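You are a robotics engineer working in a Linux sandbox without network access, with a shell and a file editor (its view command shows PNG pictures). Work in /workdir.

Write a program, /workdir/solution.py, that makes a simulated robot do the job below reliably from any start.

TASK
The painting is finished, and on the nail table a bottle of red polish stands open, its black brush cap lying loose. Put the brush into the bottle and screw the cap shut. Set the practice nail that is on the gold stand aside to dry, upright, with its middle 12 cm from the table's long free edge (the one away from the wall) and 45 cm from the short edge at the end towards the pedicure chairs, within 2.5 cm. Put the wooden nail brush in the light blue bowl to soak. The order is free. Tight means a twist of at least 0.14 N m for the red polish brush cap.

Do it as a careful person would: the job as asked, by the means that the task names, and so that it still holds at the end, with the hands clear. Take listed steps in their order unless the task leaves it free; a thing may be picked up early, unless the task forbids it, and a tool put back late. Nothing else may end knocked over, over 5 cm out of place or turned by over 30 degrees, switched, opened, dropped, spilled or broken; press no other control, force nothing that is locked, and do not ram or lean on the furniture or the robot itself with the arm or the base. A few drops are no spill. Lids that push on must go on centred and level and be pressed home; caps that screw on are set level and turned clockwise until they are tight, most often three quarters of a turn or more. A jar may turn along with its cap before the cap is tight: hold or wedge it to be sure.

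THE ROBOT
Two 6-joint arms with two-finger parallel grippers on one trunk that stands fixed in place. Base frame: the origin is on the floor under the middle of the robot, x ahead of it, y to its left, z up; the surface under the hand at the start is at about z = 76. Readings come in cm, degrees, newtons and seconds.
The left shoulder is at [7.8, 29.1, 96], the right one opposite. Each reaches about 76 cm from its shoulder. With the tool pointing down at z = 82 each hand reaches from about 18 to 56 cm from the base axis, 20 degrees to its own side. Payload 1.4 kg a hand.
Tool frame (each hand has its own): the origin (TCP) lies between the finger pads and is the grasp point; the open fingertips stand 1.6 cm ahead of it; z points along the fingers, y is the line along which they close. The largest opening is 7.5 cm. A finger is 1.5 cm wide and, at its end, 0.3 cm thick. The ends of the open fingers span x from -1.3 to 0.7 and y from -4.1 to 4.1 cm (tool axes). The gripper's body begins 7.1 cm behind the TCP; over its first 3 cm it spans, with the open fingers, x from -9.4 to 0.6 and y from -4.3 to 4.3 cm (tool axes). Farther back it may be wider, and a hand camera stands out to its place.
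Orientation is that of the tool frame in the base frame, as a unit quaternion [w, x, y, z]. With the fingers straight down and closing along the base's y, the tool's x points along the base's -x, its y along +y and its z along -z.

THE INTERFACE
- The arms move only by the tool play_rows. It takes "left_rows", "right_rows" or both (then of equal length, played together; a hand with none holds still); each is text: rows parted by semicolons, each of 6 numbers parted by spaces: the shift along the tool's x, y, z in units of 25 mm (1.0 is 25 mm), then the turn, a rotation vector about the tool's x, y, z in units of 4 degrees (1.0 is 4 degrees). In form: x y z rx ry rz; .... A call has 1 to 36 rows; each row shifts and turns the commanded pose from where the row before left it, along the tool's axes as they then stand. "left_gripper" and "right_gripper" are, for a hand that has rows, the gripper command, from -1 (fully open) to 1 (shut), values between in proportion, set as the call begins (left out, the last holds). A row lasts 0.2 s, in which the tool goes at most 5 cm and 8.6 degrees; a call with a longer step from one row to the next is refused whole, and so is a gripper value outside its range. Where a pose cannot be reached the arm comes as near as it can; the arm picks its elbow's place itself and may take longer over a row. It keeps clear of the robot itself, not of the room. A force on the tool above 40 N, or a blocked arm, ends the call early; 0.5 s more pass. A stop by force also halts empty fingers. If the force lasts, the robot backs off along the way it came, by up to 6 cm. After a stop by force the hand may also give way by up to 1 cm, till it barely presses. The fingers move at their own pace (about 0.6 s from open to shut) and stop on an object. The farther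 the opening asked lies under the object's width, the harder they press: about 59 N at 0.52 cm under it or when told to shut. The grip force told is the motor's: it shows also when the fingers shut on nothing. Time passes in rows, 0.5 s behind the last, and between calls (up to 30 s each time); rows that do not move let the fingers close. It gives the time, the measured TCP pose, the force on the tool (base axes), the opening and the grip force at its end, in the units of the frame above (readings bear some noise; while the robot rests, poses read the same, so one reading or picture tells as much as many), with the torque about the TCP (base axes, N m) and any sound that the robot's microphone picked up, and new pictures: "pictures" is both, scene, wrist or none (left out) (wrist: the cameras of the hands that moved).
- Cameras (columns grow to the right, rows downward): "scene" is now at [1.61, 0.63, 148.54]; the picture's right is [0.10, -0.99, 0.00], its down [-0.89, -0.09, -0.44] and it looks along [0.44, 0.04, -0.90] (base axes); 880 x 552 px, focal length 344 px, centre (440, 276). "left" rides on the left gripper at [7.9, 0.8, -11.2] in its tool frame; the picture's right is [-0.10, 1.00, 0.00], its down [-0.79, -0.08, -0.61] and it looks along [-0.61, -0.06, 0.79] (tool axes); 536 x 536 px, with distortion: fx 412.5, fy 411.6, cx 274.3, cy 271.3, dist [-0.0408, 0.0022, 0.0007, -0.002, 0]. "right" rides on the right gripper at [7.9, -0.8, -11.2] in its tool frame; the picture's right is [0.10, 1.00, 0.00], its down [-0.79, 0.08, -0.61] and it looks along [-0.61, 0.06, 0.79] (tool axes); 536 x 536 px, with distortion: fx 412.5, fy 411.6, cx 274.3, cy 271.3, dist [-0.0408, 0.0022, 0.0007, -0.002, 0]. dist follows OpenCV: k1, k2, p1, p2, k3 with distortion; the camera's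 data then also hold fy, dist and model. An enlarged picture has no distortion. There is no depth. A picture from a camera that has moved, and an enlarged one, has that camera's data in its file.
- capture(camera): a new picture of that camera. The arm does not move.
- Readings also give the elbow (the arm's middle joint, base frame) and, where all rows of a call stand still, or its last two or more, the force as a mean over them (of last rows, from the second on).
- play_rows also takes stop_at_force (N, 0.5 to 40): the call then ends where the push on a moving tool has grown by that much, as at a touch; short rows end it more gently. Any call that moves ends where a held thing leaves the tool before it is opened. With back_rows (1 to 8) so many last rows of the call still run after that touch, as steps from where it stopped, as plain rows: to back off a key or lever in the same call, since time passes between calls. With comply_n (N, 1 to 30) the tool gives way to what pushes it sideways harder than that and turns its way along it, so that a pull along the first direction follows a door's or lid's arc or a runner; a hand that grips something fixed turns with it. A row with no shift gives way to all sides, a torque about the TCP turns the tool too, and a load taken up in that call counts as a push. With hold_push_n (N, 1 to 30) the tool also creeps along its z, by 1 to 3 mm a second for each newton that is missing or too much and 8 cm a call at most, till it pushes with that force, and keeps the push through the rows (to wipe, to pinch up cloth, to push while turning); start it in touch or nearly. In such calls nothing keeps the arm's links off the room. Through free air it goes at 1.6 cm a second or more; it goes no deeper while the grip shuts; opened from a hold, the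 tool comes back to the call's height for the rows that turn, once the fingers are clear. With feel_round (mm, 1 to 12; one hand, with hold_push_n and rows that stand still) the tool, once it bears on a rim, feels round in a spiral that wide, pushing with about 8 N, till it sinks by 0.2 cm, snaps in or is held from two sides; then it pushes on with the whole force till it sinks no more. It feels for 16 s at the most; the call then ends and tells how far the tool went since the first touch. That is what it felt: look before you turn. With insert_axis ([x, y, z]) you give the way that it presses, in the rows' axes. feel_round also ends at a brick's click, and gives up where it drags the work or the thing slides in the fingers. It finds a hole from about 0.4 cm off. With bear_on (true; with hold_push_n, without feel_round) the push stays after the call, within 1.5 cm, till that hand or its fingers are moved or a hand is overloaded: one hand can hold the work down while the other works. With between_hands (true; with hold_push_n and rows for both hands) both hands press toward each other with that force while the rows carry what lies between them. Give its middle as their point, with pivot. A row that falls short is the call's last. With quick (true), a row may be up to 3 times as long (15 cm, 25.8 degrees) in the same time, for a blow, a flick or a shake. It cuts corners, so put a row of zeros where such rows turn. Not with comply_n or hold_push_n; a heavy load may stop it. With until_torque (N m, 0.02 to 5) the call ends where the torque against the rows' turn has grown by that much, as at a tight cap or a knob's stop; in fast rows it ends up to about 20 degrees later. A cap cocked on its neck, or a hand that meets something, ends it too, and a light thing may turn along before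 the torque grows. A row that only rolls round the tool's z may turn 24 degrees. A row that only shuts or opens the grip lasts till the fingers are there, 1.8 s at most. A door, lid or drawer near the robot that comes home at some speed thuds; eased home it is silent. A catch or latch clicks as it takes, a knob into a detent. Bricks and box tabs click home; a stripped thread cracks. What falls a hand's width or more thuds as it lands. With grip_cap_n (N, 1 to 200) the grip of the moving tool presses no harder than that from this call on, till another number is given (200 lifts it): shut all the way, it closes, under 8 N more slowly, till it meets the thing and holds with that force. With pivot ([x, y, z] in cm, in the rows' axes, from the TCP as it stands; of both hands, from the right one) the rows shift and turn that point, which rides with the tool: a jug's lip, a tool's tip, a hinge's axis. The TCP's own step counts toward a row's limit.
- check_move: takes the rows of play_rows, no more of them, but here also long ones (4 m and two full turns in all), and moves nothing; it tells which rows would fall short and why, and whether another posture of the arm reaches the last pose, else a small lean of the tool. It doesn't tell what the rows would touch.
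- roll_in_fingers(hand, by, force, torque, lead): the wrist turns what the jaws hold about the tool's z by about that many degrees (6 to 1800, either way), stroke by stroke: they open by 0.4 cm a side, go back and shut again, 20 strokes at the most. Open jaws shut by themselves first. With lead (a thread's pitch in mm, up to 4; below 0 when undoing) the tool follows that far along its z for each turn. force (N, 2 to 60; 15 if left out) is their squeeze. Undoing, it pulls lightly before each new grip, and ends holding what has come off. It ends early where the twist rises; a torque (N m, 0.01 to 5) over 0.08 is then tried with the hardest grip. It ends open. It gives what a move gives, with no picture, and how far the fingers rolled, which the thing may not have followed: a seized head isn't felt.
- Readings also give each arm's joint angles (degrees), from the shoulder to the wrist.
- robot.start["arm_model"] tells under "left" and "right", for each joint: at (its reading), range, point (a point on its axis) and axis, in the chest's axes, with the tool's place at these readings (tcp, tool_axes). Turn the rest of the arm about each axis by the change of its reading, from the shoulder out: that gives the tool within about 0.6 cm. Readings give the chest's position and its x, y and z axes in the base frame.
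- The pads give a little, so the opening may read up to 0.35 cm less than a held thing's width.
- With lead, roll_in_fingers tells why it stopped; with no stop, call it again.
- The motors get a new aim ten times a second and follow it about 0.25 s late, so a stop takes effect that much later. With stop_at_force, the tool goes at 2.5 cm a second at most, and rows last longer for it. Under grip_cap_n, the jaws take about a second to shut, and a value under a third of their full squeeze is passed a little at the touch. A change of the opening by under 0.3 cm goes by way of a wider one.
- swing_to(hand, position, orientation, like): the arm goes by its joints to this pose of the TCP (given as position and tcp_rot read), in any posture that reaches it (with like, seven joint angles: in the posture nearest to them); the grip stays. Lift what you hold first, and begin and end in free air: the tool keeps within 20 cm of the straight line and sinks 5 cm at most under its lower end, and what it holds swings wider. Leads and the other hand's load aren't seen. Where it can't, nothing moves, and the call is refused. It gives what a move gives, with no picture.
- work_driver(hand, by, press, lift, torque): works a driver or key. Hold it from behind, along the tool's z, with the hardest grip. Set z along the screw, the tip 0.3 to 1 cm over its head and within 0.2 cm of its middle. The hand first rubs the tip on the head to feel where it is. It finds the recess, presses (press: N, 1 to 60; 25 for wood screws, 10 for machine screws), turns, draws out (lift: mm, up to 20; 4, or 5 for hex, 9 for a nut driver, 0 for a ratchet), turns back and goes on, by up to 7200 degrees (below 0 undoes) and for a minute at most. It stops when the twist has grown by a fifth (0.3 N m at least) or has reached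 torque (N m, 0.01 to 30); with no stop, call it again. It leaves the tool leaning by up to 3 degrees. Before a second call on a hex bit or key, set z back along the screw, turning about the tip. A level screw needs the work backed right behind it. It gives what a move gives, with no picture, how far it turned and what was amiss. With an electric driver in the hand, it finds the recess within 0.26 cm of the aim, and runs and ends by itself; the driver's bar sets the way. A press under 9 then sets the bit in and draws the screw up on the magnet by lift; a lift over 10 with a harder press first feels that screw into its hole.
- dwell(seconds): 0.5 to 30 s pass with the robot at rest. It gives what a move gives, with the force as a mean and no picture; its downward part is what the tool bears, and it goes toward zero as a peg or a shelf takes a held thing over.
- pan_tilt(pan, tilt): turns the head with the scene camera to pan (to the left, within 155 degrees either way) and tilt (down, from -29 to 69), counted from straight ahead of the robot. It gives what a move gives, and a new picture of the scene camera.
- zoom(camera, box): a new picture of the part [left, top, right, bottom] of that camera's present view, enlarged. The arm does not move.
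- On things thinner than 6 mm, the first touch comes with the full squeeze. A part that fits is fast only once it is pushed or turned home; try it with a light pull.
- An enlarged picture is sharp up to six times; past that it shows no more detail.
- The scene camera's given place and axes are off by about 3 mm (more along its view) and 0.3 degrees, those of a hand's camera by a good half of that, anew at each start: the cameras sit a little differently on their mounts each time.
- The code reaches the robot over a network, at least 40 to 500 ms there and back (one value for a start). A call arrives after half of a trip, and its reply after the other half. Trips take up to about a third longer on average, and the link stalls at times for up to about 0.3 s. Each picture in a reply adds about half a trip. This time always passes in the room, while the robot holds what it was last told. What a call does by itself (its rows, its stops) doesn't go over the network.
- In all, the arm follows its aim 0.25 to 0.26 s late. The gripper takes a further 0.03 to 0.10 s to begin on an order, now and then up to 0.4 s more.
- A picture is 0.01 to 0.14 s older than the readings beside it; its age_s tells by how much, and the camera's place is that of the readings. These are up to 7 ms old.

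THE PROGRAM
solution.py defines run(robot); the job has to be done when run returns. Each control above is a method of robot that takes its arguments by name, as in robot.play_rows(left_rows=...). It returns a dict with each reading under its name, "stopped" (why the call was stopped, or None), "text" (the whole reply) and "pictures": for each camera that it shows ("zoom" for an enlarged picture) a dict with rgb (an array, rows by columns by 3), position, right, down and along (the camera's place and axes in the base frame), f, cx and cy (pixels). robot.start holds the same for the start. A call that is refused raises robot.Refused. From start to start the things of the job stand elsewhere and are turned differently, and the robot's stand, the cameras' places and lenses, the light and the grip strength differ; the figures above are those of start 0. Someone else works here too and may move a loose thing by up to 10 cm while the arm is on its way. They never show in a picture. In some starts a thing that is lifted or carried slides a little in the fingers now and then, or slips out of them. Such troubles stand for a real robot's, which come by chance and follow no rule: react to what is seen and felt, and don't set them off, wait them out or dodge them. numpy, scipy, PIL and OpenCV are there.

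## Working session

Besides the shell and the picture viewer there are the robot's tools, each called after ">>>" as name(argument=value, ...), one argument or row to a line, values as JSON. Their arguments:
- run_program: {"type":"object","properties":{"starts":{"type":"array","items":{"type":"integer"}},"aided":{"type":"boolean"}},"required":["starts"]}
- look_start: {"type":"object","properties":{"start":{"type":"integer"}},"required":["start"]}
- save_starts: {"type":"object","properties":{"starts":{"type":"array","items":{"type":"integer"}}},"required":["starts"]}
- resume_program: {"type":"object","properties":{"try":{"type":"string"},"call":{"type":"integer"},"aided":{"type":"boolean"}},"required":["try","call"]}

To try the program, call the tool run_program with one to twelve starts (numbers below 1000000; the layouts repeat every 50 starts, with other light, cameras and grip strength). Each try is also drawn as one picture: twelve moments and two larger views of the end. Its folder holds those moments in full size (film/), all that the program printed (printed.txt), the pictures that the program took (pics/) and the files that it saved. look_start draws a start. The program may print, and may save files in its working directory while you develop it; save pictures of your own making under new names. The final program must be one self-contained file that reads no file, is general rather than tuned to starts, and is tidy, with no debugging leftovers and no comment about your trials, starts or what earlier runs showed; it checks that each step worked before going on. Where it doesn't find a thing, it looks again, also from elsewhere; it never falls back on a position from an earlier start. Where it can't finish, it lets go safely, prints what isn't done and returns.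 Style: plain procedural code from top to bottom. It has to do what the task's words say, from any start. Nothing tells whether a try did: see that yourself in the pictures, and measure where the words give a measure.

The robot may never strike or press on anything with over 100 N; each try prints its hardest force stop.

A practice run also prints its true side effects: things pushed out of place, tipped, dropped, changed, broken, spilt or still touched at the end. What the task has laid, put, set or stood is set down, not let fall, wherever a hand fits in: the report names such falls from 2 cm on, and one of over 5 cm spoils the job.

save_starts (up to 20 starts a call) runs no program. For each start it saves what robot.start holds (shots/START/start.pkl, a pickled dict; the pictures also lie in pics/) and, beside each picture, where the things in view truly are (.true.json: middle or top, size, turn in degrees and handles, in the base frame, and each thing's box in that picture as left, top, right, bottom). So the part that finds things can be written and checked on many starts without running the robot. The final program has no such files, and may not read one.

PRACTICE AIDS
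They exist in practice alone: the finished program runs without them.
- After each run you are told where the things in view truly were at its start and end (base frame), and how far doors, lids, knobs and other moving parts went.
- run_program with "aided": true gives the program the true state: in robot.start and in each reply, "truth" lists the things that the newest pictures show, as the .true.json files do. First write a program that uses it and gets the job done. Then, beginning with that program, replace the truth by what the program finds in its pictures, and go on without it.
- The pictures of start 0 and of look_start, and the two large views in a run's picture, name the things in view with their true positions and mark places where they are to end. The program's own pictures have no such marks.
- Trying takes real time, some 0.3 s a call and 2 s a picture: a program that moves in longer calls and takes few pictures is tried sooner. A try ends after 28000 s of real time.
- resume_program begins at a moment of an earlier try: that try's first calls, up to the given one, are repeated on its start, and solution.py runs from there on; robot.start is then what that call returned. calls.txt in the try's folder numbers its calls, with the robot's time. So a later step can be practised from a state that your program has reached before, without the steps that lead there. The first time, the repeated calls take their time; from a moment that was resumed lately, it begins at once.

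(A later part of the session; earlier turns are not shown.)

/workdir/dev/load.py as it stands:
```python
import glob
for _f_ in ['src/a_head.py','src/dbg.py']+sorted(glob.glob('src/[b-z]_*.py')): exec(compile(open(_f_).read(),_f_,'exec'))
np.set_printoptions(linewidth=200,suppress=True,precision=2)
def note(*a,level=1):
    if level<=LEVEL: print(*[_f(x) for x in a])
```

>>> run_program(
  starts=[3020,3021,3022,3023,3024,3025,3026,3027,3028,3029,3030,3031],
)

```text
start 3020: the program ran to its end; ended at 667 s after 363 calls; force stops 0; side effects: none; picture: runs/070_start3020/film.png
truly, at the start (base frame, cm): red polish middle [40.7, -24.2, 78.4], turned -141.0 degrees; nail table top [41.0, -51.6, 76.0], turned -45.0 degrees; nail brush middle [57.5, -20.6, 77.7], turned 83.0 degrees; soak bowl middle [5.8, -50.2, 78.8], turned -149.0 degrees; pink polish brush cap middle [42.4, -42.4, 80.2], turned -135.0 degrees; pink polish middle [42.4, -42.4, 78.4], turned -135.0 degrees; red polish brush cap middle [24.9, -39.2, 77.1], turned -45.0 degrees; coral polish middle [41.7, -51.6, 78.4], turned -115.0 degrees; white buffer block middle [54.4, -58.7, 77.2], turned -20.0 degrees; nail lamp middle [70.7, -42.4, 80.8], turned -45.0 degrees; practice nail on the black stand middle [21.1, -65.0, 77.3], turned -45.0 degrees; practice nail on the blue stand middle [30.4, -71.4, 77.3], turned -45.0 degrees
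truly, at the end (base frame, cm): red polish middle [41.3, -23.9, 78.4], turned -148.0 degrees; practice nail on the gold stand middle [42.7, -14.5, 77.3], turned -109.0 degrees; nail table top [41.0, -51.6, 76.0], turned -45.0 degrees; nail brush middle [5.4, -50.3, 79.3], turned -161.0 degrees; soak bowl middle [5.8, -50.2, 78.8], turned -149.0 degrees
truly, parts that move: sanitiser spray trigger turns from 0 (shut) to 20 (open) degrees: -0 at the start, -0 to -0 on the way, -0 at the end; nail lamp key slides from 0 (shut) to 2 (open) mm: -0 at the start, -0 to -0 on the way, -0 at the end; massage lotion pump slides from 0 (shut) to 13 (open) mm: -0 at the start, -0 to -0 on the way, -0 at the end
The cap is tight after 370 degrees, at 0.74 N m.
All three jobs are done.

start 3021: the program ran to its end; ended at 534 s after 352 calls; force stops 0; side effects: none; picture: runs/070_start3021/film.png
truly, at the start (base frame, cm): red polish middle [40.0, 3.1, 78.4], turned -153.0 degrees; practice nail on the gold stand middle [59.1, -12.0, 77.3], turned 52.0 degrees; nail table top [65.5, -7.5, 76.0], turned 0.0 degrees; nail brush middle [67.2, 2.2, 77.7], turned -97.0 degrees; soak bowl middle [35.7, -22.1, 78.8], turned 30.0 degrees; red polish brush cap middle [45.3, -10.1, 77.1], turned 0.0 degrees; pink polish brush cap middle [60.0, 0.0, 80.2], turned -90.0 degrees; pink polish middle [60.0, 0.0, 78.4], turned -90.0 degrees; practice nail on the grey stand middle [59.7, -23.5, 77.3], turned 0.0 degrees; coral polish brush cap middle [66.0, -7.0, 80.2], turned -70.0 degrees
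truly, at the end (base frame, cm): red polish middle [40.6, 3.2, 78.4], turned -145.0 degrees; practice nail on the gold stand middle [40.1, 20.2, 77.3], turned 81.0 degrees; nail table top [65.5, -7.5, 76.0], turned 0.0 degrees; nail brush middle [38.0, -28.4, 79.3], turned -109.0 degrees; soak bowl middle [37.9, -28.7, 78.8], turned 30.0 degrees
truly, parts that move: nail lamp key slides from 0 (shut) to 2 (open) mm: -0 at the start, -0 to -0 on the way, -0 at the end
Setback in screwing the red polish shut: the bowl is no longer where it was.
The cap is tight after 365 degrees, at 0.56 N m.
All three jobs are done.

start 3022: the program ran to its end; ended at 505 s after 349 calls; force stops 0; side effects: none; picture: runs/070_start3022/film.png
truly, at the start (base frame, cm): red polish middle [41.1, 11.1, 78.4], turned 80.0 degrees; practice nail on the gold stand middle [57.3, -1.7, 77.3], turned 166.0 degrees; nail table top [65.5, -2.5, 76.0], turned 0.0 degrees; nail brush middle [63.9, 26.8, 77.7], turned -158.0 degrees; soak bowl middle [44.6, -18.2, 78.8], turned -124.0 degrees; red polish brush cap middle [45.3, -5.1, 77.1], turned 0.0 degrees; pink polish brush cap middle [60.0, 5.0, 80.2], turned -90.0 degrees; pink polish middle [60.0, 5.0, 78.4], turned -90.0 degrees; practice nail on the grey stand middle [59.7, -18.5, 77.3], turned 0.0 degrees; coral polish brush cap middle [66.0, -2.0, 80.2], turned -70.0 degrees
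truly, at the end (base frame, cm): red polish middle [41.6, 10.4, 78.4], turned 82.0 degrees; practice nail on the gold stand middle [39.7, 25.3, 77.3], turned -151.0 degrees; nail table top [65.5, -2.5, 76.0], turned 0.0 degrees; nail brush middle [44.5, -18.3, 79.4], turned 124.0 degrees; soak bowl middle [44.6, -18.2, 78.8], turned -124.0 degrees
truly, parts that move: nail lamp key slides from 0 (shut) to 2 (open) mm: -0 at the start, -0 to -0 on the way, -0 at the end
The cap is tight after 367 degrees, at 0.68 N m.
All three jobs are done.

start 3023: the program ran to its end; ended at 533 s after 352 calls; force stops 0; side effects: none; picture: runs/070_start3023/film.png
truly, at the start (base frame, cm): red polish middle [46.3, 15.2, 78.4], turned 154.0 degrees; practice nail on the gold stand middle [61.3, -4.3, 77.3], turned -40.0 degrees; nail table top [70.5, -2.5, 76.0], turned 0.0 degrees; nail brush middle [61.6, 32.1, 77.7], turned 89.0 degrees; soak bowl middle [44.3, -26.1, 78.8], turned 82.0 degrees; red polish brush cap middle [50.3, -5.1, 77.1], turned 0.0 degrees; pink polish brush cap middle [65.0, 5.0, 80.2], turned -90.0 degrees; pink polish middle [65.0, 5.0, 78.4], turned -90.0 degrees
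truly, at the end (base frame, cm): red polish middle [45.9, 14.5, 78.4], turned 138.0 degrees; practice nail on the gold stand middle [44.8, 25.0, 77.3], turned -96.0 degrees; nail table top [70.5, -2.5, 76.0], turned 0.0 degrees; nail brush middle [44.5, -26.2, 79.3], turned -7.0 degrees; soak bowl middle [44.3, -26.1, 78.8], turned 82.0 degrees
truly, parts that move: nail lamp key slides from 0 (shut) to 2 (open) mm: -0 at the start, -0 to -0 on the way, -0 at the end; massage lotion pump slides from 0 (shut) to 13 (open) mm: -0 at the start, -0 to -0 on the way, -0 at the end
Setback in screwing the red polish shut: the cap is not where it was seen.
The cap is tight after 380 degrees, at 0.61 N m.
All three jobs are done.

start 3024: the program ran to its end; ended at 545 s after 368 calls; force stops 0; side effects: none; picture: runs/070_start3024/film.png
truly, at the start (base frame, cm): red polish middle [58.7, 18.3, 78.4], turned -118.0 degrees; practice nail on the gold stand middle [59.9, -5.8, 77.3], turned -40.0 degrees; nail table top [70.5, -7.5, 76.0], turned 0.0 degrees; nail brush middle [66.7, 12.9, 77.7], turned 109.0 degrees; soak bowl middle [47.4, -23.0, 78.8], turned 46.0 degrees; red polish brush cap middle [50.3, -10.1, 77.1], turned 0.0 degrees; pink polish brush cap middle [65.0, 0.0, 80.2], turned -90.0 degrees; practice nail on the grey stand middle [64.7, -23.5, 77.3], turned 0.0 degrees; pink polish middle [65.0, 0.0, 78.4], turned -90.0 degrees
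truly, at the end (base frame, cm): red polish middle [59.7, 17.9, 78.4], turned -136.0 degrees; practice nail on the gold stand middle [45.0, 19.9, 77.3], turned -11.0 degrees; nail table top [70.5, -7.5, 76.0], turned 0.0 degrees; nail brush middle [47.4, -23.0, 79.4], turned 31.0 degrees; soak bowl middle [47.4, -23.0, 78.8], turned 46.0 degrees
truly, parts that move: nail lamp key slides from 0 (shut) to 2 (open) mm: -0 at the start, -0 to -0 on the way, -0 at the end
Setback in screwing the red polish shut: the right arm stopped short (stopped in row 1 (right hand): the held thing left the tool).
The cap is tight after 360 degrees, at 0.58 N m.
All three jobs are done.

start 3025: the program ran to its end; ended at 603 s after 413 calls; force stops 0; side effects: none; picture: runs/070_start3025/film.png
truly, at the start (base frame, cm): red polish middle [34.3, 1.4, 78.4], turned -25.0 degrees; practice nail on the gold stand middle [51.5, -7.3, 77.3], turned -88.0 degrees; nail table top [60.5, -7.5, 76.0], turned 0.0 degrees; nail brush middle [41.1, 13.1, 77.7], turned 96.0 degrees; soak bowl middle [42.0, -30.2, 78.8], turned 7.0 degrees; red polish brush cap middle [40.3, -10.1, 77.1], turned 0.0 degrees; pink polish brush cap middle [55.0, 0.0, 80.2], turned -90.0 degrees; pink polish middle [55.0, 0.0, 78.4], turned -90.0 degrees; practice nail on the grey stand middle [54.7, -23.5, 77.3], turned 0.0 degrees; coral polish brush cap middle [61.0, -7.0, 80.2], turned -70.0 degrees; coral polish middle [61.0, -7.0, 78.4], turned -70.0 degrees; practice nail on the green stand middle [65.0, -20.0, 77.3], turned 0.0 degrees
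truly, at the end (base frame, cm): red polish middle [34.5, 2.0, 78.4], turned -36.0 degrees; practice nail on the gold stand middle [35.4, 19.6, 77.3], turned -132.0 degrees; nail table top [60.5, -7.5, 76.0], turned 0.0 degrees; nail brush middle [42.1, -30.3, 79.4], turned -28.0 degrees; soak bowl middle [42.1, -30.2, 78.8], turned 7.0 degrees
truly, parts that move: nail lamp key slides from 0 (shut) to 2 (open) mm: -0 at the start, -0 to -0 on the way, -0 at the end
Setback in screwing the red polish shut: the cap has swung so far in the fingers that the hand would meet the table.
The cap is tight after 395 degrees, at 0.59 N m.
Setback in putting the nail brush in the bowl: the right arm stopped short (stopped in row 11 (right hand): the held thing left the tool).
Setback in setting the practice nail aside: the stand is no longer where it was.
Setback in setting the practice nail aside: the right arm stopped short (stopped in row 10 (right hand): the held thing left the tool).
All three jobs are done.

start 3026: the program ran to its end; ended at 545 s after 335 calls; force stops 0; side effects: none; picture: runs/070_start3026/film.png
truly, at the start (base frame, cm): red polish middle [44.7, 10.0, 78.4], turned -17.0 degrees; practice nail on the gold stand middle [62.5, -0.9, 77.3], turned 23.0 degrees; nail table top [70.5, -2.5, 76.0], turned 0.0 degrees; nail brush middle [55.2, 20.6, 77.7], turned -166.0 degrees; soak bowl middle [45.6, -25.3, 78.8], turned -78.0 degrees; red polish brush cap middle [50.3, -5.1, 77.1], turned 0.0 degrees; pink polish brush cap middle [65.0, 5.0, 80.2], turned -90.0 degrees; pink polish middle [65.0, 5.0, 78.4], turned -90.0 degrees
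truly, at the end (base frame, cm): red polish middle [45.5, 9.8, 78.4], turned -18.0 degrees; practice nail on the gold stand middle [45.4, 25.2, 77.3], turned 28.0 degrees; nail table top [70.5, -2.5, 76.0], turned 0.0 degrees; nail brush middle [45.8, -25.1, 79.4], turned 171.0 degrees; soak bowl middle [45.6, -25.3, 78.8], turned -78.0 degrees
truly, parts that move: nail lamp key slides from 0 (shut) to 2 (open) mm: -0 at the start, -0 to -0 on the way, -0 at the end
The cap is tight after 370 degrees, at 0.57 N m.
Setback in putting the nail brush in the bowl: the brush is no longer where it was.
All three jobs are done.

start 3027: the program ran to its end; ended at 649 s after 361 calls; force stops 0; side effects: none; picture: runs/070_start3027/film.png
truly, at the start (base frame, cm): red polish middle [54.4, 0.4, 78.4], turned -94.0 degrees; practice nail on the gold stand middle [62.0, -19.1, 77.3], turned -59.0 degrees; nail table top [65.5, -12.5, 76.0], turned 0.0 degrees; nail brush middle [49.3, 17.7, 77.7], turned -178.0 degrees; soak bowl middle [41.2, -25.2, 78.8], turned -37.0 degrees; red polish brush cap middle [45.3, -15.1, 77.1], turned 0.0 degrees; pink polish brush cap middle [60.0, -5.0, 80.2], turned -90.0 degrees; pink polish middle [60.0, -5.0, 78.4], turned -90.0 degrees; coral polish brush cap middle [66.0, -12.0, 80.2], turned -70.0 degrees; coral polish middle [66.0, -12.0, 78.4], turned -70.0 degrees
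truly, at the end (base frame, cm): red polish middle [54.7, 0.4, 78.4], turned -95.0 degrees; practice nail on the gold stand middle [40.3, 14.7, 77.3], turned -76.0 degrees; nail table top [65.5, -12.5, 76.0], turned 0.0 degrees; nail brush middle [41.1, -25.3, 79.4], turned -138.0 degrees; soak bowl middle [41.2, -25.2, 78.8], turned -37.0 degrees
truly, parts that move: nail lamp key slides from 0 (shut) to 2 (open) mm: -0 at the start, -0 to -0 on the way, -0 at the end
The cap is tight after 377 degrees, at 0.73 N m.
Setback in putting the nail brush in the bowl: the brush is no longer where it was.
All three jobs are done.

start 3028: the program ran to its end; ended at 389 s after 260 calls; force stops 0; side effects: none; picture: runs/070_start3028/film.png
truly, at the start (base frame, cm): red polish middle [33.9, -6.3, 78.4], turned 85.0 degrees; practice nail on the gold stand middle [55.9, -21.6, 77.3], turned -172.0 degrees; nail table top [60.5, -12.5, 76.0], turned 0.0 degrees; nail brush middle [63.1, -3.1, 77.7], turned -10.0 degrees; soak bowl middle [40.2, -39.6, 78.8], turned -28.0 degrees; red polish brush cap middle [40.3, -15.1, 77.1], turned 0.0 degrees; practice nail on the grey stand middle [54.7, -28.5, 77.3], turned 0.0 degrees; pink polish brush cap middle [55.0, -5.0, 80.2], turned -90.0 degrees; practice nail on the black stand middle [55.9, -36.0, 77.3], turned 0.0 degrees; pink polish middle [55.0, -5.0, 78.4], turned -90.0 degrees; coral polish brush cap middle [61.0, -12.0, 80.2], turned -70.0 degrees; coral polish middle [61.0, -12.0, 78.4], turned -70.0 degrees; practice nail on the green stand middle [65.0, -25.0, 77.3], turned 0.0 degrees; practice nail on the blue stand middle [67.0, -34.0, 77.3], turned 0.0 degrees
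truly, at the end (base frame, cm): red polish middle [35.1, -5.6, 78.4], turned 76.0 degrees; practice nail on the gold stand middle [35.2, 15.1, 77.3], turned 158.0 degrees; nail table top [60.5, -12.5, 76.0], turned 0.0 degrees; nail brush middle [40.3, -39.8, 79.3], turned -68.0 degrees; soak bowl middle [40.2, -39.6, 78.8], turned -28.0 degrees
truly, parts that move: nail lamp key slides from 0 (shut) to 2 (open) mm: -0 at the start, -0 to -0 on the way, -0 at the end
The cap is tight after 380 degrees, at 0.66 N m.
All three jobs are done.

start 3029: the program ran to its end; ended at 546 s after 349 calls; force stops 0; side effects: none; picture: runs/070_start3029/film.png
truly, at the start (base frame, cm): red polish middle [49.5, 12.0, 78.4], turned 73.0 degrees; practice nail on the gold stand middle [57.0, -15.4, 77.3], turned 97.0 degrees; nail table top [60.5, -7.5, 76.0], turned 0.0 degrees; nail brush middle [48.5, 25.3, 77.7], turned -29.0 degrees; soak bowl middle [35.3, -19.6, 78.8], turned 119.0 degrees; red polish brush cap middle [40.3, -10.1, 77.1], turned 0.0 degrees; pink polish brush cap middle [55.0, 0.0, 80.2], turned -90.0 degrees; pink polish middle [55.0, 0.0, 78.4], turned -90.0 degrees; coral polish brush cap middle [61.0, -7.0, 80.2], turned -70.0 degrees; practice nail on the grey stand middle [54.7, -23.5, 77.3], turned 0.0 degrees; coral polish middle [61.0, -7.0, 78.4], turned -70.0 degrees
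truly, at the end (base frame, cm): red polish middle [49.7, 12.1, 78.4], turned 120.0 degrees; practice nail on the gold stand middle [35.1, 20.1, 77.3], turned 172.0 degrees; nail table top [60.5, -7.5, 76.0], turned 0.0 degrees; nail brush middle [35.3, -19.7, 79.4], turned -45.0 degrees; soak bowl middle [35.3, -19.6, 78.8], turned 118.0 degrees
truly, parts that move: nail lamp key slides from 0 (shut) to 2 (open) mm: -0 at the start, -0 to -0 on the way, -0 at the end
The cap is tight after 365 degrees, at 0.59 N m.
All three jobs are done.

start 3030: the program ran to its end; ended at 466 s after 316 calls; force stops 0; side effects: none; picture: runs/070_start3030/film.png
truly, at the start (base frame, cm): red polish middle [35.4, 16.3, 78.4], turned -131.0 degrees; practice nail on the gold stand middle [63.5, -0.6, 77.3], turned 69.0 degrees; nail table top [65.8, 12.7, 76.0], turned 45.0 degrees; nail brush middle [50.4, 28.3, 77.7], turned -105.0 degrees; soak bowl middle [58.8, -24.5, 78.8], turned 44.0 degrees; pink polish brush cap middle [56.6, 14.1, 80.2], turned -45.0 degrees; pink polish middle [56.6, 14.1, 78.4], turned -45.0 degrees; red polish brush cap middle [53.3, -3.4, 77.1], turned 45.0 degrees; nail lamp middle [56.6, 42.4, 80.8], turned 45.0 degrees; yellow hand towel middle [28.7, 54.4, 76.3], its own corners [[28.3, 32.9, 76.3], [48.7, 52.5, 76.3], [29.5, 73.9, 76.3], [9.1, 54.3, 76.3]], 100% lying open; coral polish brush cap middle [65.8, 13.4, 80.2], turned -25.0 degrees; coral polish middle [65.8, 13.4, 78.4], turned -25.0 degrees
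truly, at the end (base frame, cm): red polish middle [35.3, 16.2, 78.4], turned -132.0 degrees; practice nail on the gold stand middle [28.7, 13.9, 77.3], turned 118.0 degrees; nail table top [65.8, 12.7, 76.0], turned 45.0 degrees; nail brush middle [58.8, -24.3, 79.4], turned 171.0 degrees; soak bowl middle [58.8, -24.5, 78.8], turned 44.0 degrees
truly, parts that move: nail lamp key slides from 0 (shut) to 2 (open) mm: -0 at the start, -0 to -0 on the way, -0 at the end; massage lotion pump slides from 0 (shut) to 13 (open) mm: -0 at the start, -0 to -0 on the way, -0 at the end; dial turns from 0 (shut) to 355 (open) degrees: 0 at the start, 0 to 0 on the way, 0 at the end
The cap is tight after 362 degrees, at 0.57 N m.
All three jobs are done.

start 3031: the program ran to its end; ended at 620 s after 377 calls; force stops 0; side effects: none; picture: runs/070_start3031/film.png
truly, at the start (base frame, cm): red polish middle [44.1, 15.6, 78.4], turned 165.0 degrees; practice nail on the gold stand middle [52.6, 5.2, 77.3], turned -75.0 degrees; nail table top [65.8, 12.7, 76.0], turned 45.0 degrees; nail brush middle [51.3, 21.6, 77.7], turned 86.0 degrees; soak bowl middle [61.4, -17.8, 78.8], turned 72.0 degrees; pink polish brush cap middle [56.6, 14.1, 80.2], turned -45.0 degrees; pink polish middle [56.6, 14.1, 78.4], turned -45.0 degrees; red polish brush cap middle [53.3, -3.4, 77.1], turned 45.0 degrees; nail lamp middle [56.6, 42.4, 80.8], turned 45.0 degrees; yellow hand towel middle [28.7, 54.4, 76.3], its own corners [[28.3, 32.9, 76.3], [48.7, 52.5, 76.3], [29.5, 73.9, 76.3], [9.1, 54.3, 76.3]], 100% lying open; coral polish brush cap middle [65.8, 13.4, 80.2], turned -25.0 degrees; coral polish middle [65.8, 13.4, 78.4], turned -25.0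 degrees
truly, at the end (base frame, cm): red polish middle [44.6, 15.9, 78.4], turned 140.0 degrees; practice nail on the gold stand middle [28.9, 13.9, 77.3], turned -164.0 degrees; nail table top [65.8, 12.7, 76.0], turned 45.0 degrees; nail brush middle [61.4, -17.8, 79.4], turned 19.0 degrees; soak bowl middle [61.4, -17.8, 78.8], turned 72.0 degrees
truly, parts that move: nail lamp key slides from 0 (shut) to 2 (open) mm: -0 at the start, -0 to -0 on the way, -0 at the end; massage lotion pump slides from 0 (shut) to 13 (open) mm: -0 at the start, -0 to -0 on the way, -0 at the end; dial turns from 0 (shut) to 355 (open) degrees: 0 at the start, 0 to 0 on the way, 0 at the end
The cap is tight after 372 degrees, at 0.57 N m.
All three jobs are done.
```

>>> run_program(
  starts=[3032,3033,3034,3035,3036,3037,3038,3039,3040,3041,3042,3043],
)

```text
start 3032: the program ran to its end; ended at 516 s after 312 calls; force stops 0; side effects: none; picture: runs/071_start3032/film.png
truly, at the start (base frame, cm): red polish middle [48.6, 17.9, 78.4], turned -27.0 degrees; practice nail on the gold stand middle [57.9, -12.4, 77.3], turned 179.0 degrees; nail table top [65.5, -7.5, 76.0], turned 0.0 degrees; nail brush middle [56.8, 10.1, 77.7], turned -154.0 degrees; soak bowl middle [39.4, -19.6, 78.8], turned 108.0 degrees; red polish brush cap middle [45.3, -10.1, 77.1], turned 0.0 degrees; pink polish brush cap middle [60.0, 0.0, 80.2], turned -90.0 degrees; pink polish middle [60.0, 0.0, 78.4], turned -90.0 degrees
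truly, at the end (base frame, cm): red polish middle [49.6, 18.3, 78.4], turned -32.0 degrees; practice nail on the gold stand middle [39.7, 19.9, 77.3], turned -110.0 degrees; nail table top [65.5, -7.5, 76.0], turned 0.0 degrees; nail brush middle [39.5, -19.6, 79.3], turned -137.0 degrees; soak bowl middle [39.4, -19.6, 78.8], turned 108.0 degrees
truly, parts that move: nail lamp key slides from 0 (shut) to 2 (open) mm: -0 at the start, -0 to -0 on the way, -0 at the end
The cap is tight after 355 degrees, at 0.56 N m.
All three jobs are done.

start 3033: the program ran to its end; ended at 468 s after 290 calls; force stops 0; side effects: none; picture: runs/071_start3033/film.png
truly, at the start (base frame, cm): red polish middle [35.0, -3.2, 78.4], turned 4.0 degrees; practice nail on the gold stand middle [56.4, -18.9, 77.3], turned 180.0 degrees; nail table top [65.5, -12.5, 76.0], turned 0.0 degrees; nail brush middle [64.0, 22.4, 77.7], turned 45.0 degrees; soak bowl middle [34.5, -20.7, 78.8], turned -90.0 degrees; red polish brush cap middle [45.3, -15.1, 77.1], turned 0.0 degrees; pink polish brush cap middle [60.0, -5.0, 80.2], turned -90.0 degrees; pink polish middle [60.0, -5.0, 78.4], turned -90.0 degrees; coral polish brush cap middle [66.0, -12.0, 80.2], turned -70.0 degrees; practice nail on the grey stand middle [59.7, -28.5, 77.3], turned 0.0 degrees; coral polish middle [66.0, -12.0, 78.4], turned -70.0 degrees
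truly, at the end (base frame, cm): red polish middle [36.0, -2.5, 78.4], turned 3.0 degrees; practice nail on the gold stand middle [40.0, 15.4, 77.3], turned -106.0 degrees; nail table top [65.5, -12.5, 76.0], turned 0.0 degrees; nail brush middle [34.6, -20.8, 79.4], turned -59.0 degrees; soak bowl middle [34.5, -20.7, 78.8], turned -90.0 degrees
truly, parts that move: nail lamp key slides from 0 (shut) to 2 (open) mm: -0 at the start, -0 to -0 on the way, -0 at the end; massage lotion pump slides from 0 (shut) to 13 (open) mm: -0 at the start, -0 to -0 on the way, -0 at the end
The cap is tight after 365 degrees, at 0.63 N m.
All three jobs are done.

start 3034: the program ran to its end; ended at 618 s after 406 calls; force stops 0; side effects: none; picture: runs/071_start3034/film.png
truly, at the start (base frame, cm): red polish middle [40.9, 14.0, 78.4], turned 110.0 degrees; practice nail on the gold stand middle [64.8, -2.3, 77.3], turned 127.0 degrees; nail table top [72.8, 5.6, 76.0], turned 45.0 degrees; nail brush middle [45.0, 28.1, 77.7], turned 60.0 degrees; soak bowl middle [61.6, -28.2, 78.8], turned -35.0 degrees; red polish brush cap middle [60.4, -10.5, 77.1], turned 45.0 degrees; yellow hand towel middle [35.7, 47.3, 76.3], its own corners [[35.4, 25.8, 76.3], [55.8, 45.4, 76.3], [36.5, 66.8, 76.3], [16.1, 47.2, 76.3]], 100% lying open; pink polish brush cap middle [63.6, 7.1, 80.2], turned -45.0 degrees; pink polish middle [63.6, 7.1, 78.4], turned -45.0 degrees; nail lamp middle [63.6, 35.3, 80.8], turned 45.0 degrees
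truly, at the end (base frame, cm): red polish middle [41.1, 14.0, 78.4], turned 122.0 degrees; practice nail on the gold stand middle [35.5, 7.0, 77.3], turned 146.0 degrees; nail table top [72.8, 5.6, 76.0], turned 45.0 degrees; nail brush middle [61.6, -28.1, 79.4], turned 1.0 degrees; soak bowl middle [61.6, -28.2, 78.8], turned -35.0 degrees
truly, parts that move: nail lamp key slides from 0 (shut) to 2 (open) mm: -0 at the start, -0 to -0 on the way, -0 at the end; massage lotion pump slides from 0 (shut) to 13 (open) mm: -0 at the start, -0 to -0 on the way, -0 at the end
The cap is tight after 365 degrees, at 0.62 N m.
Setback in putting the nail brush in the bowl: the brush is no longer where it was.
All three jobs are done.

start 3035: the program ran to its end; ended at 503 s after 343 calls; force stops 0; side effects: none; picture: runs/071_start3035/film.png
truly, at the start (base frame, cm): red polish middle [46.0, 12.9, 78.4], turned -169.0 degrees; practice nail on the gold stand middle [56.4, 3.0, 77.3], turned 50.0 degrees; nail table top [65.8, 12.7, 76.0], turned 45.0 degrees; nail brush middle [54.2, 20.7, 77.7], turned -114.0 degrees; soak bowl middle [62.6, -22.0, 78.8], turned -141.0 degrees; pink polish brush cap middle [56.6, 14.1, 80.2], turned -45.0 degrees; pink polish middle [56.6, 14.1, 78.4], turned -45.0 degrees; red polish brush cap middle [53.3, -3.4, 77.1], turned 45.0 degrees; nail lamp key middle [53.7, 39.6, 85.9], slid to -0.0 (shut 0.0, open 0.2); coral polish brush cap middle [65.8, 13.4, 80.2], turned -25.0 degrees; coral polish middle [65.8, 13.4, 78.4], turned -25.0 degrees; nail lamp middle [56.6, 42.4, 80.8], turned 45.0 degrees
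truly, at the end (base frame, cm): red polish middle [46.1, 13.0, 78.4], turned -168.0 degrees; practice nail on the gold stand middle [28.5, 13.9, 77.3], turned -53.0 degrees; nail table top [65.8, 12.7, 76.0], turned 45.0 degrees; nail brush middle [62.7, -21.9, 79.4], turned 151.0 degrees; soak bowl middle [62.6, -22.0, 78.8], turned -141.0 degrees
truly, parts that move: nail lamp key slides from 0 (shut) to 2 (open) mm: -0 at the start, -0 to -0 on the way, -0 at the end; massage lotion pump slides from 0 (shut) to 13 (open) mm: -0 at the start, -0 to -0 on the way, -0 at the end; dial turns from 0 (shut) to 355 (open) degrees: 0 at the start, 0 to 0 on the way, 0 at the end
The cap is tight after 370 degrees, at 0.63 N m.
All three jobs are done.

start 3036: the program ran to its end; ended at 1075 s after 542 calls; force stops 0; side effects: none; picture: runs/071_start3036/film.png
truly, at the start (base frame, cm): red polish middle [43.1, 5.5, 78.4], turned 100.0 degrees; practice nail on the gold stand middle [63.9, 2.7, 77.3], turned 179.0 degrees; nail table top [65.8, 12.7, 76.0], turned 45.0 degrees; nail brush middle [36.8, 18.6, 77.7], turned 128.0 degrees; soak bowl middle [63.2, -23.5, 78.8], turned -139.0 degrees; pink polish brush cap middle [56.6, 14.1, 80.2], turned -45.0 degrees; pink polish middle [56.6, 14.1, 78.4], turned -45.0 degrees; nail lamp key middle [53.7, 39.6, 85.9], slid to -0.0 (shut 0.0, open 0.2); red polish brush cap middle [53.3, -3.4, 77.1], turned 45.0 degrees; coral polish brush cap middle [65.8, 13.4, 80.2], turned -25.0 degrees; nail lamp middle [56.6, 42.4, 80.8], turned 45.0 degrees; coral polish middle [65.8, 13.4, 78.4], turned -25.0 degrees; yellow hand towel middle [28.7, 54.4, 76.3], its own corners [[28.3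, 32.9, 76.3], [48.7, 52.5, 76.3], [29.5, 73.9, 76.3], [9.1, 54.3, 76.3]], 100% lying open
truly, at the end (base frame, cm): red polish middle [43.3, 5.4, 78.4], turned 93.0 degrees; practice nail on the gold stand middle [28.7, 14.2, 77.3], turned 29.0 degrees; nail table top [65.8, 12.7, 76.0], turned 45.0 degrees; nail brush middle [63.4, -23.3, 79.2], turned -171.0 degrees; soak bowl middle [63.2, -23.4, 78.8], turned -140.0 degrees
truly, parts that move: nail lamp key slides from 0 (shut) to 2 (open) mm: -0 at the start, -0 to -0 on the way, -0 at the end; massage lotion pump slides from 0 (shut) to 13 (open) mm: -0 at the start, -0 to -0 on the way, -0 at the end
The cap is tight after 372 degrees, at 0.68 N m.
Setback in putting the nail brush in the bowl: the brush is no longer where it was.
Setback in putting the nail brush in the bowl: the right arm stopped short (stopped in row 21 (right hand): the held thing left the tool).
Setback in setting the practice nail aside: the brush is no longer where it was.
Setback in setting the practice nail aside: the brush is no longer where it was.
Setback in putting the nail brush in the bowl: the brush is no longer where it was.
All three jobs are done.

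start 3037: the program ran to its end; ended at 455 s after 303 calls; force stops 0; side effects: none; picture: runs/071_start3037/film.png
truly, at the start (base frame, cm): red polish middle [41.5, 12.3, 78.4], turned -103.0 degrees; practice nail on the gold stand middle [51.8, -2.6, 77.3], turned 80.0 degrees; nail table top [65.5, -7.5, 76.0], turned 0.0 degrees; nail brush middle [58.7, 27.0, 77.7], turned 107.0 degrees; soak bowl middle [40.4, -20.5, 78.8], turned -61.0 degrees; red polish brush cap middle [45.3, -10.1, 77.1], turned 0.0 degrees; pink polish brush cap middle [60.0, 0.0, 80.2], turned -90.0 degrees; pink polish middle [60.0, 0.0, 78.4], turned -90.0 degrees; coral polish brush cap middle [66.0, -7.0, 80.2], turned -70.0 degrees; practice nail on the grey stand middle [59.7, -23.5, 77.3], turned 0.0 degrees
truly, at the end (base frame, cm): red polish middle [41.1, 11.9, 78.4], turned -104.0 degrees; practice nail on the gold stand middle [39.6, 20.5, 77.3], turned -11.0 degrees; nail table top [65.5, -7.5, 76.0], turned 0.0 degrees; nail brush middle [40.3, -20.6, 79.4], turned 116.0 degrees; soak bowl middle [40.4, -20.5, 78.8], turned -61.0 degrees
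truly, parts that move: nail lamp key slides from 0 (shut) to 2 (open) mm: -0 at the start, -0 to -0 on the way, -0 at the end; massage lotion pump slides from 0 (shut) to 13 (open) mm: -0 at the start, -0 to -0 on the way, -0 at the end
The cap is tight after 380 degrees, at 0.64 N m.
All three jobs are done.

start 3038: the program ran to its end; ended at 587 s after 369 calls; force stops 0; side effects: none; picture: runs/071_start3038/film.png
truly, at the start (base frame, cm): red polish middle [52.8, 7.0, 78.4], turned -28.0 degrees; practice nail on the gold stand middle [55.3, -7.4, 77.3], turned -97.0 degrees; nail table top [65.5, -7.5, 76.0], turned 0.0 degrees; nail brush middle [53.1, 15.3, 77.7], turned -143.0 degrees; soak bowl middle [41.3, -31.4, 78.8], turned -12.0 degrees; red polish brush cap middle [45.3, -10.1, 77.1], turned 0.0 degrees; pink polish brush cap middle [60.0, 0.0, 80.2], turned -90.0 degrees; practice nail on the grey stand middle [59.7, -23.5, 77.3], turned 0.0 degrees; pink polish middle [60.0, 0.0, 78.4], turned -90.0 degrees; coral polish brush cap middle [66.0, -7.0, 80.2], turned -70.0 degrees; coral polish middle [66.0, -7.0, 78.4], turned -70.0 degrees
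truly, at the end (base frame, cm): red polish middle [53.6, 6.8, 78.4], turned -6.0 degrees; practice nail on the gold stand middle [40.1, 19.7, 77.3], turned -67.0 degrees; nail table top [65.5, -7.5, 76.0], turned 0.0 degrees; nail brush middle [41.5, -31.5, 79.4], turned 120.0 degrees; soak bowl middle [41.3, -31.4, 78.8], turned -12.0 degrees
truly, parts that move: nail lamp key slides from 0 (shut) to 2 (open) mm: -0 at the start, -0 to -0 on the way, -0 at the end
The cap is tight after 367 degrees, at 0.68 N m.
All three jobs are done.

start 3039: the program ran to its end; ended at 515 s after 348 calls; force stops 0; side effects: none; picture: runs/071_start3039/film.png
truly, at the start (base frame, cm): red polish middle [57.2, 8.5, 78.4], turned -136.0 degrees; practice nail on the gold stand middle [56.1, -17.1, 77.3], turned 66.0 degrees; nail table top [60.5, -7.5, 76.0], turned 0.0 degrees; nail brush middle [42.7, 18.6, 77.7], turned 103.0 degrees; soak bowl middle [34.2, -21.4, 78.8], turned -124.0 degrees; red polish brush cap middle [40.3, -10.1, 77.1], turned 0.0 degrees; pink polish brush cap middle [55.0, 0.0, 80.2], turned -90.0 degrees; pink polish middle [55.0, 0.0, 78.4], turned -90.0 degrees; coral polish brush cap middle [61.0, -7.0, 80.2], turned -70.0 degrees; practice nail on the grey stand middle [54.7, -23.5, 77.3], turned 0.0 degrees; coral polish middle [61.0, -7.0, 78.4], turned -70.0 degrees; practice nail on the black stand middle [55.9, -31.0, 77.3], turned 0.0 degrees; nail lamp key middle [71.0, 20.0, 85.9], slid to -0.0 (shut 0.0, open 0.2)
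truly, at the end (base frame, cm): red polish middle [57.7, 8.4, 78.4], turned -123.0 degrees; practice nail on the gold stand middle [35.5, 19.8, 77.3], turned 49.0 degrees; nail table top [60.5, -7.5, 76.0], turned 0.0 degrees; nail brush middle [34.1, -21.6, 79.4], turned 110.0 degrees; soak bowl middle [34.1, -21.5, 78.8], turned -122.0 degrees
truly, parts that move: nail lamp key slides from 0 (shut) to 2 (open) mm: -0 at the start, -0 to -0 on the way, -0 at the end
The cap is tight after 380 degrees, at 0.64 N m.
All three jobs are done.

start 3040: the program ran to its end; ended at 483 s after 325 calls; force stops 0; side effects: none; picture: runs/071_start3040/film.png
truly, at the start (base frame, cm): red polish middle [37.8, 14.5, 78.4], turned -40.0 degrees; practice nail on the gold stand middle [56.2, -12.1, 77.3], turned 87.0 degrees; nail table top [65.5, -7.5, 76.0], turned 0.0 degrees; nail brush middle [53.8, 12.9, 77.7], turned 178.0 degrees; soak bowl middle [42.5, -30.5, 78.8], turned -145.0 degrees; red polish brush cap middle [45.3, -10.1, 77.1], turned 0.0 degrees; pink polish brush cap middle [60.0, 0.0, 80.2], turned -90.0 degrees; practice nail on the grey stand middle [59.7, -23.5, 77.3], turned 0.0 degrees; pink polish middle [60.0, 0.0, 78.4], turned -90.0 degrees; coral polish brush cap middle [66.0, -7.0, 80.2], turned -70.0 degrees; coral polish middle [66.0, -7.0, 78.4], turned -70.0 degrees
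truly, at the end (base frame, cm): red polish middle [38.2, 15.0, 78.4], turned -38.0 degrees; practice nail on the gold stand middle [40.1, 20.1, 77.3], turned 44.0 degrees; nail table top [65.5, -7.5, 76.0], turned 0.0 degrees; nail brush middle [42.4, -30.3, 79.3], turned -104.0 degrees; soak bowl middle [42.5, -30.5, 78.8], turned -145.0 degrees
truly, parts that move: nail lamp key slides from 0 (shut) to 2 (open) mm: -0 at the start, -0 to -0 on the way, -0 at the end
The cap is tight after 365 degrees, at 0.76 N m.
All three jobs are done.

start 3041: the program ran to its end; ended at 473 s after 290 calls; force stops 0; side effects: none; picture: runs/071_start3041/film.png
truly, at the start (base frame, cm): red polish middle [39.8, 9.4, 78.4], turned 3.0 degrees; practice nail on the gold stand middle [63.8, -8.2, 77.3], turned -162.0 degrees; nail table top [65.5, -2.5, 76.0], turned 0.0 degrees; nail brush middle [58.6, 21.6, 77.7], turned -138.0 degrees; soak bowl middle [37.7, -19.6, 78.8], turned -68.0 degrees; red polish brush cap middle [45.3, -5.1, 77.1], turned 0.0 degrees; pink polish brush cap middle [60.0, 5.0, 80.2], turned -90.0 degrees; pink polish middle [60.0, 5.0, 78.4], turned -90.0 degrees; practice nail on the grey stand middle [59.7, -18.5, 77.3], turned 0.0 degrees; coral polish brush cap middle [66.0, -2.0, 80.2], turned -70.0 degrees
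truly, at the end (base frame, cm): red polish middle [40.5, 10.0, 78.4], turned 6.0 degrees; practice nail on the gold stand middle [40.1, 25.0, 77.3], turned -160.0 degrees; nail table top [65.5, -2.5, 76.0], turned 0.0 degrees; nail brush middle [37.9, -20.0, 79.3], turned 137.0 degrees; soak bowl middle [37.7, -19.6, 78.8], turned -68.0 degrees
truly, parts that move: nail lamp key slides from 0 (shut) to 2 (open) mm: -0 at the start, -0 to -0 on the way, -0 at the end
The cap is tight after 372 degrees, at 0.59 N m.
All three jobs are done.

start 3042: the program ran to its end; ended at 516 s after 333 calls; force stops 0; side effects: none; picture: runs/071_start3042/film.png
truly, at the start (base frame, cm): red polish middle [47.0, -3.3, 78.4], turned -128.0 degrees; practice nail on the gold stand middle [63.9, -3.7, 77.3], turned 41.0 degrees; nail table top [65.8, 5.6, 76.0], turned 45.0 degrees; nail brush middle [44.7, 25.9, 77.7], turned -49.0 degrees; soak bowl middle [59.7, -30.1, 78.8], turned -90.0 degrees; pink polish brush cap middle [56.6, 7.1, 80.2], turned -45.0 degrees; nail lamp key middle [53.7, 32.5, 85.9], slid to -0.0 (shut 0.0, open 0.2); red polish brush cap middle [53.3, -10.5, 77.1], turned 45.0 degrees; pink polish middle [56.6, 7.1, 78.4], turned -45.0 degrees; nail lamp middle [56.6, 35.3, 80.8], turned 45.0 degrees; coral polish brush cap middle [65.8, 6.3, 80.2], turned -25.0 degrees; yellow hand towel middle [28.7, 47.3, 76.3], its own corners [[28.3, 25.8, 76.3], [48.7, 45.4, 76.3], [29.5, 66.8, 76.3], [9.1, 47.2, 76.3]], 100% lying open; coral polish middle [65.8, 6.3, 78.4], turned -25.0 degrees
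truly, at the end (base frame, cm): red polish middle [47.2, -3.3, 78.4], turned -136.0 degrees; practice nail on the gold stand middle [28.8, 7.2, 77.3], turned 83.0 degrees; nail table top [65.8, 5.6, 76.0], turned 45.0 degrees; nail brush middle [59.8, -29.7, 79.3], turned -167.0 degrees; soak bowl middle [59.7, -30.1, 78.8], turned -90.0 degrees
truly, parts that move: nail lamp key slides from 0 (shut) to 2 (open) mm: -0 at the start, -0 to -0 on the way, -0 at the end; dial turns from 0 (shut) to 355 (open) degrees: 0 at the start, 0 to 0 on the way, 0 at the end; massage lotion pump slides from 0 (shut) to 13 (open) mm: -0 at the start, -0 to -0 on the way, -0 at the end
The cap is tight after 377 degrees, at 0.59 N m.
All three jobs are done.

start 3043: the program ran to its end; ended at 498 s after 321 calls; force stops 0; side effects: none; picture: runs/071_start3043/film.png
truly, at the start (base frame, cm): red polish middle [42.5, 6.3, 78.4], turned 13.0 degrees; practice nail on the gold stand middle [65.3, -13.2, 77.3], turned 169.0 degrees; nail table top [70.5, -7.5, 76.0], turned 0.0 degrees; nail brush middle [57.0, 20.2, 77.7], turned 127.0 degrees; soak bowl middle [41.4, -26.3, 78.8], turned 71.0 degrees; red polish brush cap middle [50.3, -10.1, 77.1], turned 0.0 degrees; pink polish brush cap middle [65.0, 0.0, 80.2], turned -90.0 degrees; pink polish middle [65.0, 0.0, 78.4], turned -90.0 degrees
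truly, at the end (base frame, cm): red polish middle [43.1, 6.7, 78.4], turned 4.0 degrees; practice nail on the gold stand middle [44.5, 20.3, 77.3], turned -151.0 degrees; nail table top [70.5, -7.5, 76.0], turned 0.0 degrees; nail brush middle [41.4, -26.1, 79.3], turned -174.0 degrees; soak bowl middle [41.4, -26.3, 78.8], turned 71.0 degrees
truly, parts that move: nail lamp key slides from 0 (shut) to 2 (open) mm: -0 at the start, -0 to -0 on the way, -0 at the end
The cap is tight after 375 degrees, at 0.62 N m.
All three jobs are done.
```

View /workdir/runs/071_start3036/film.png

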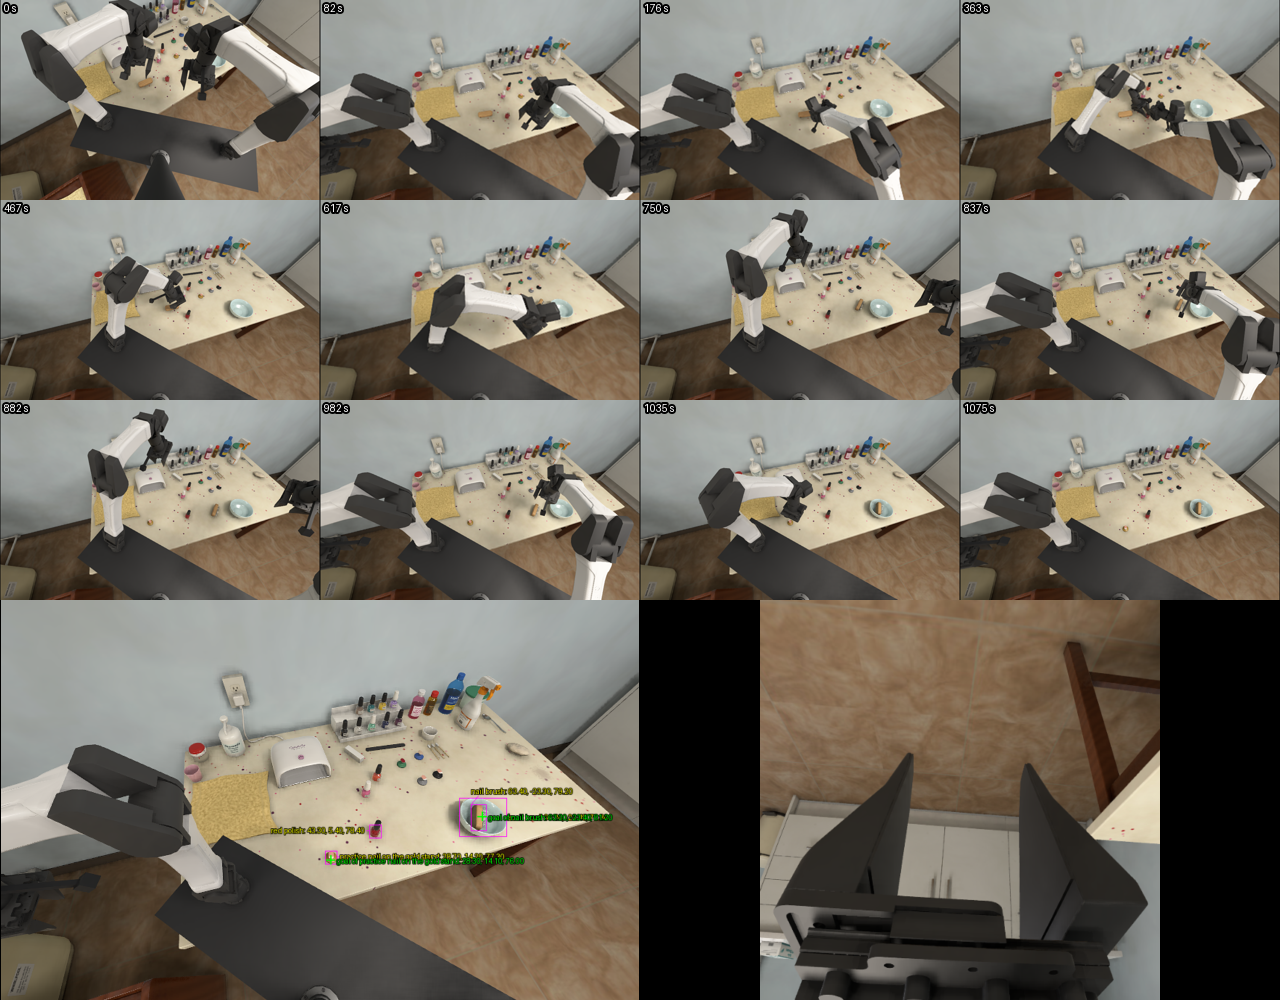

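```bash
cd /workdir/runs/071_start3036; head -3 calls.txt | cut -c1-200; awk 'NR>255' calls.txt | cut -c1-400 | grep -nE "gripper|left the|dwell" | sed -E 's/_rows.{0,300}(grip_cap|left_gripper|right_gripper)/ \1/' | cut -c1-130; ls pics | tail -5
```

```text
1 4.7 s play_rows
2 10.4 s play_rows
3 11.9 s pan_tilt
41:296 533.7 s dwell
105:360 710.1 s dwell
573_zoom.png
574_zoom.json
574_zoom.png
575_zoom.json
575_zoom.png
```

```bash
cd /workdir; python3 - <<'E'
exec(open('dev/load.py').read())
import json
from PIL import Image, ImageDraw
d='runs/071_start3036/pics/'
ims=[]
for f in sorted(glob.glob(d+'*_scene.png')):
    j=json.load(open(f[:-4]+'.json'))
    n=int(f.split('/')[-1][:3])
    if n<250: continue
    im=Image.open(f).convert('RGB').crop((400,215,720,390))
    ImageDraw.Draw(im).text((4,4),str(n),fill=(0,0,255)); ims.append(im)
c=5; out=Image.new('RGB',(320*c,175*((len(ims)+c-1)//c)))
for i,im in enumerate(ims): out.paste(im,(320*(i%c),175*(i//c)))
out.save('pics/s3036.png'); print(out.size)
E
```

```text
(1600, 1400)
```

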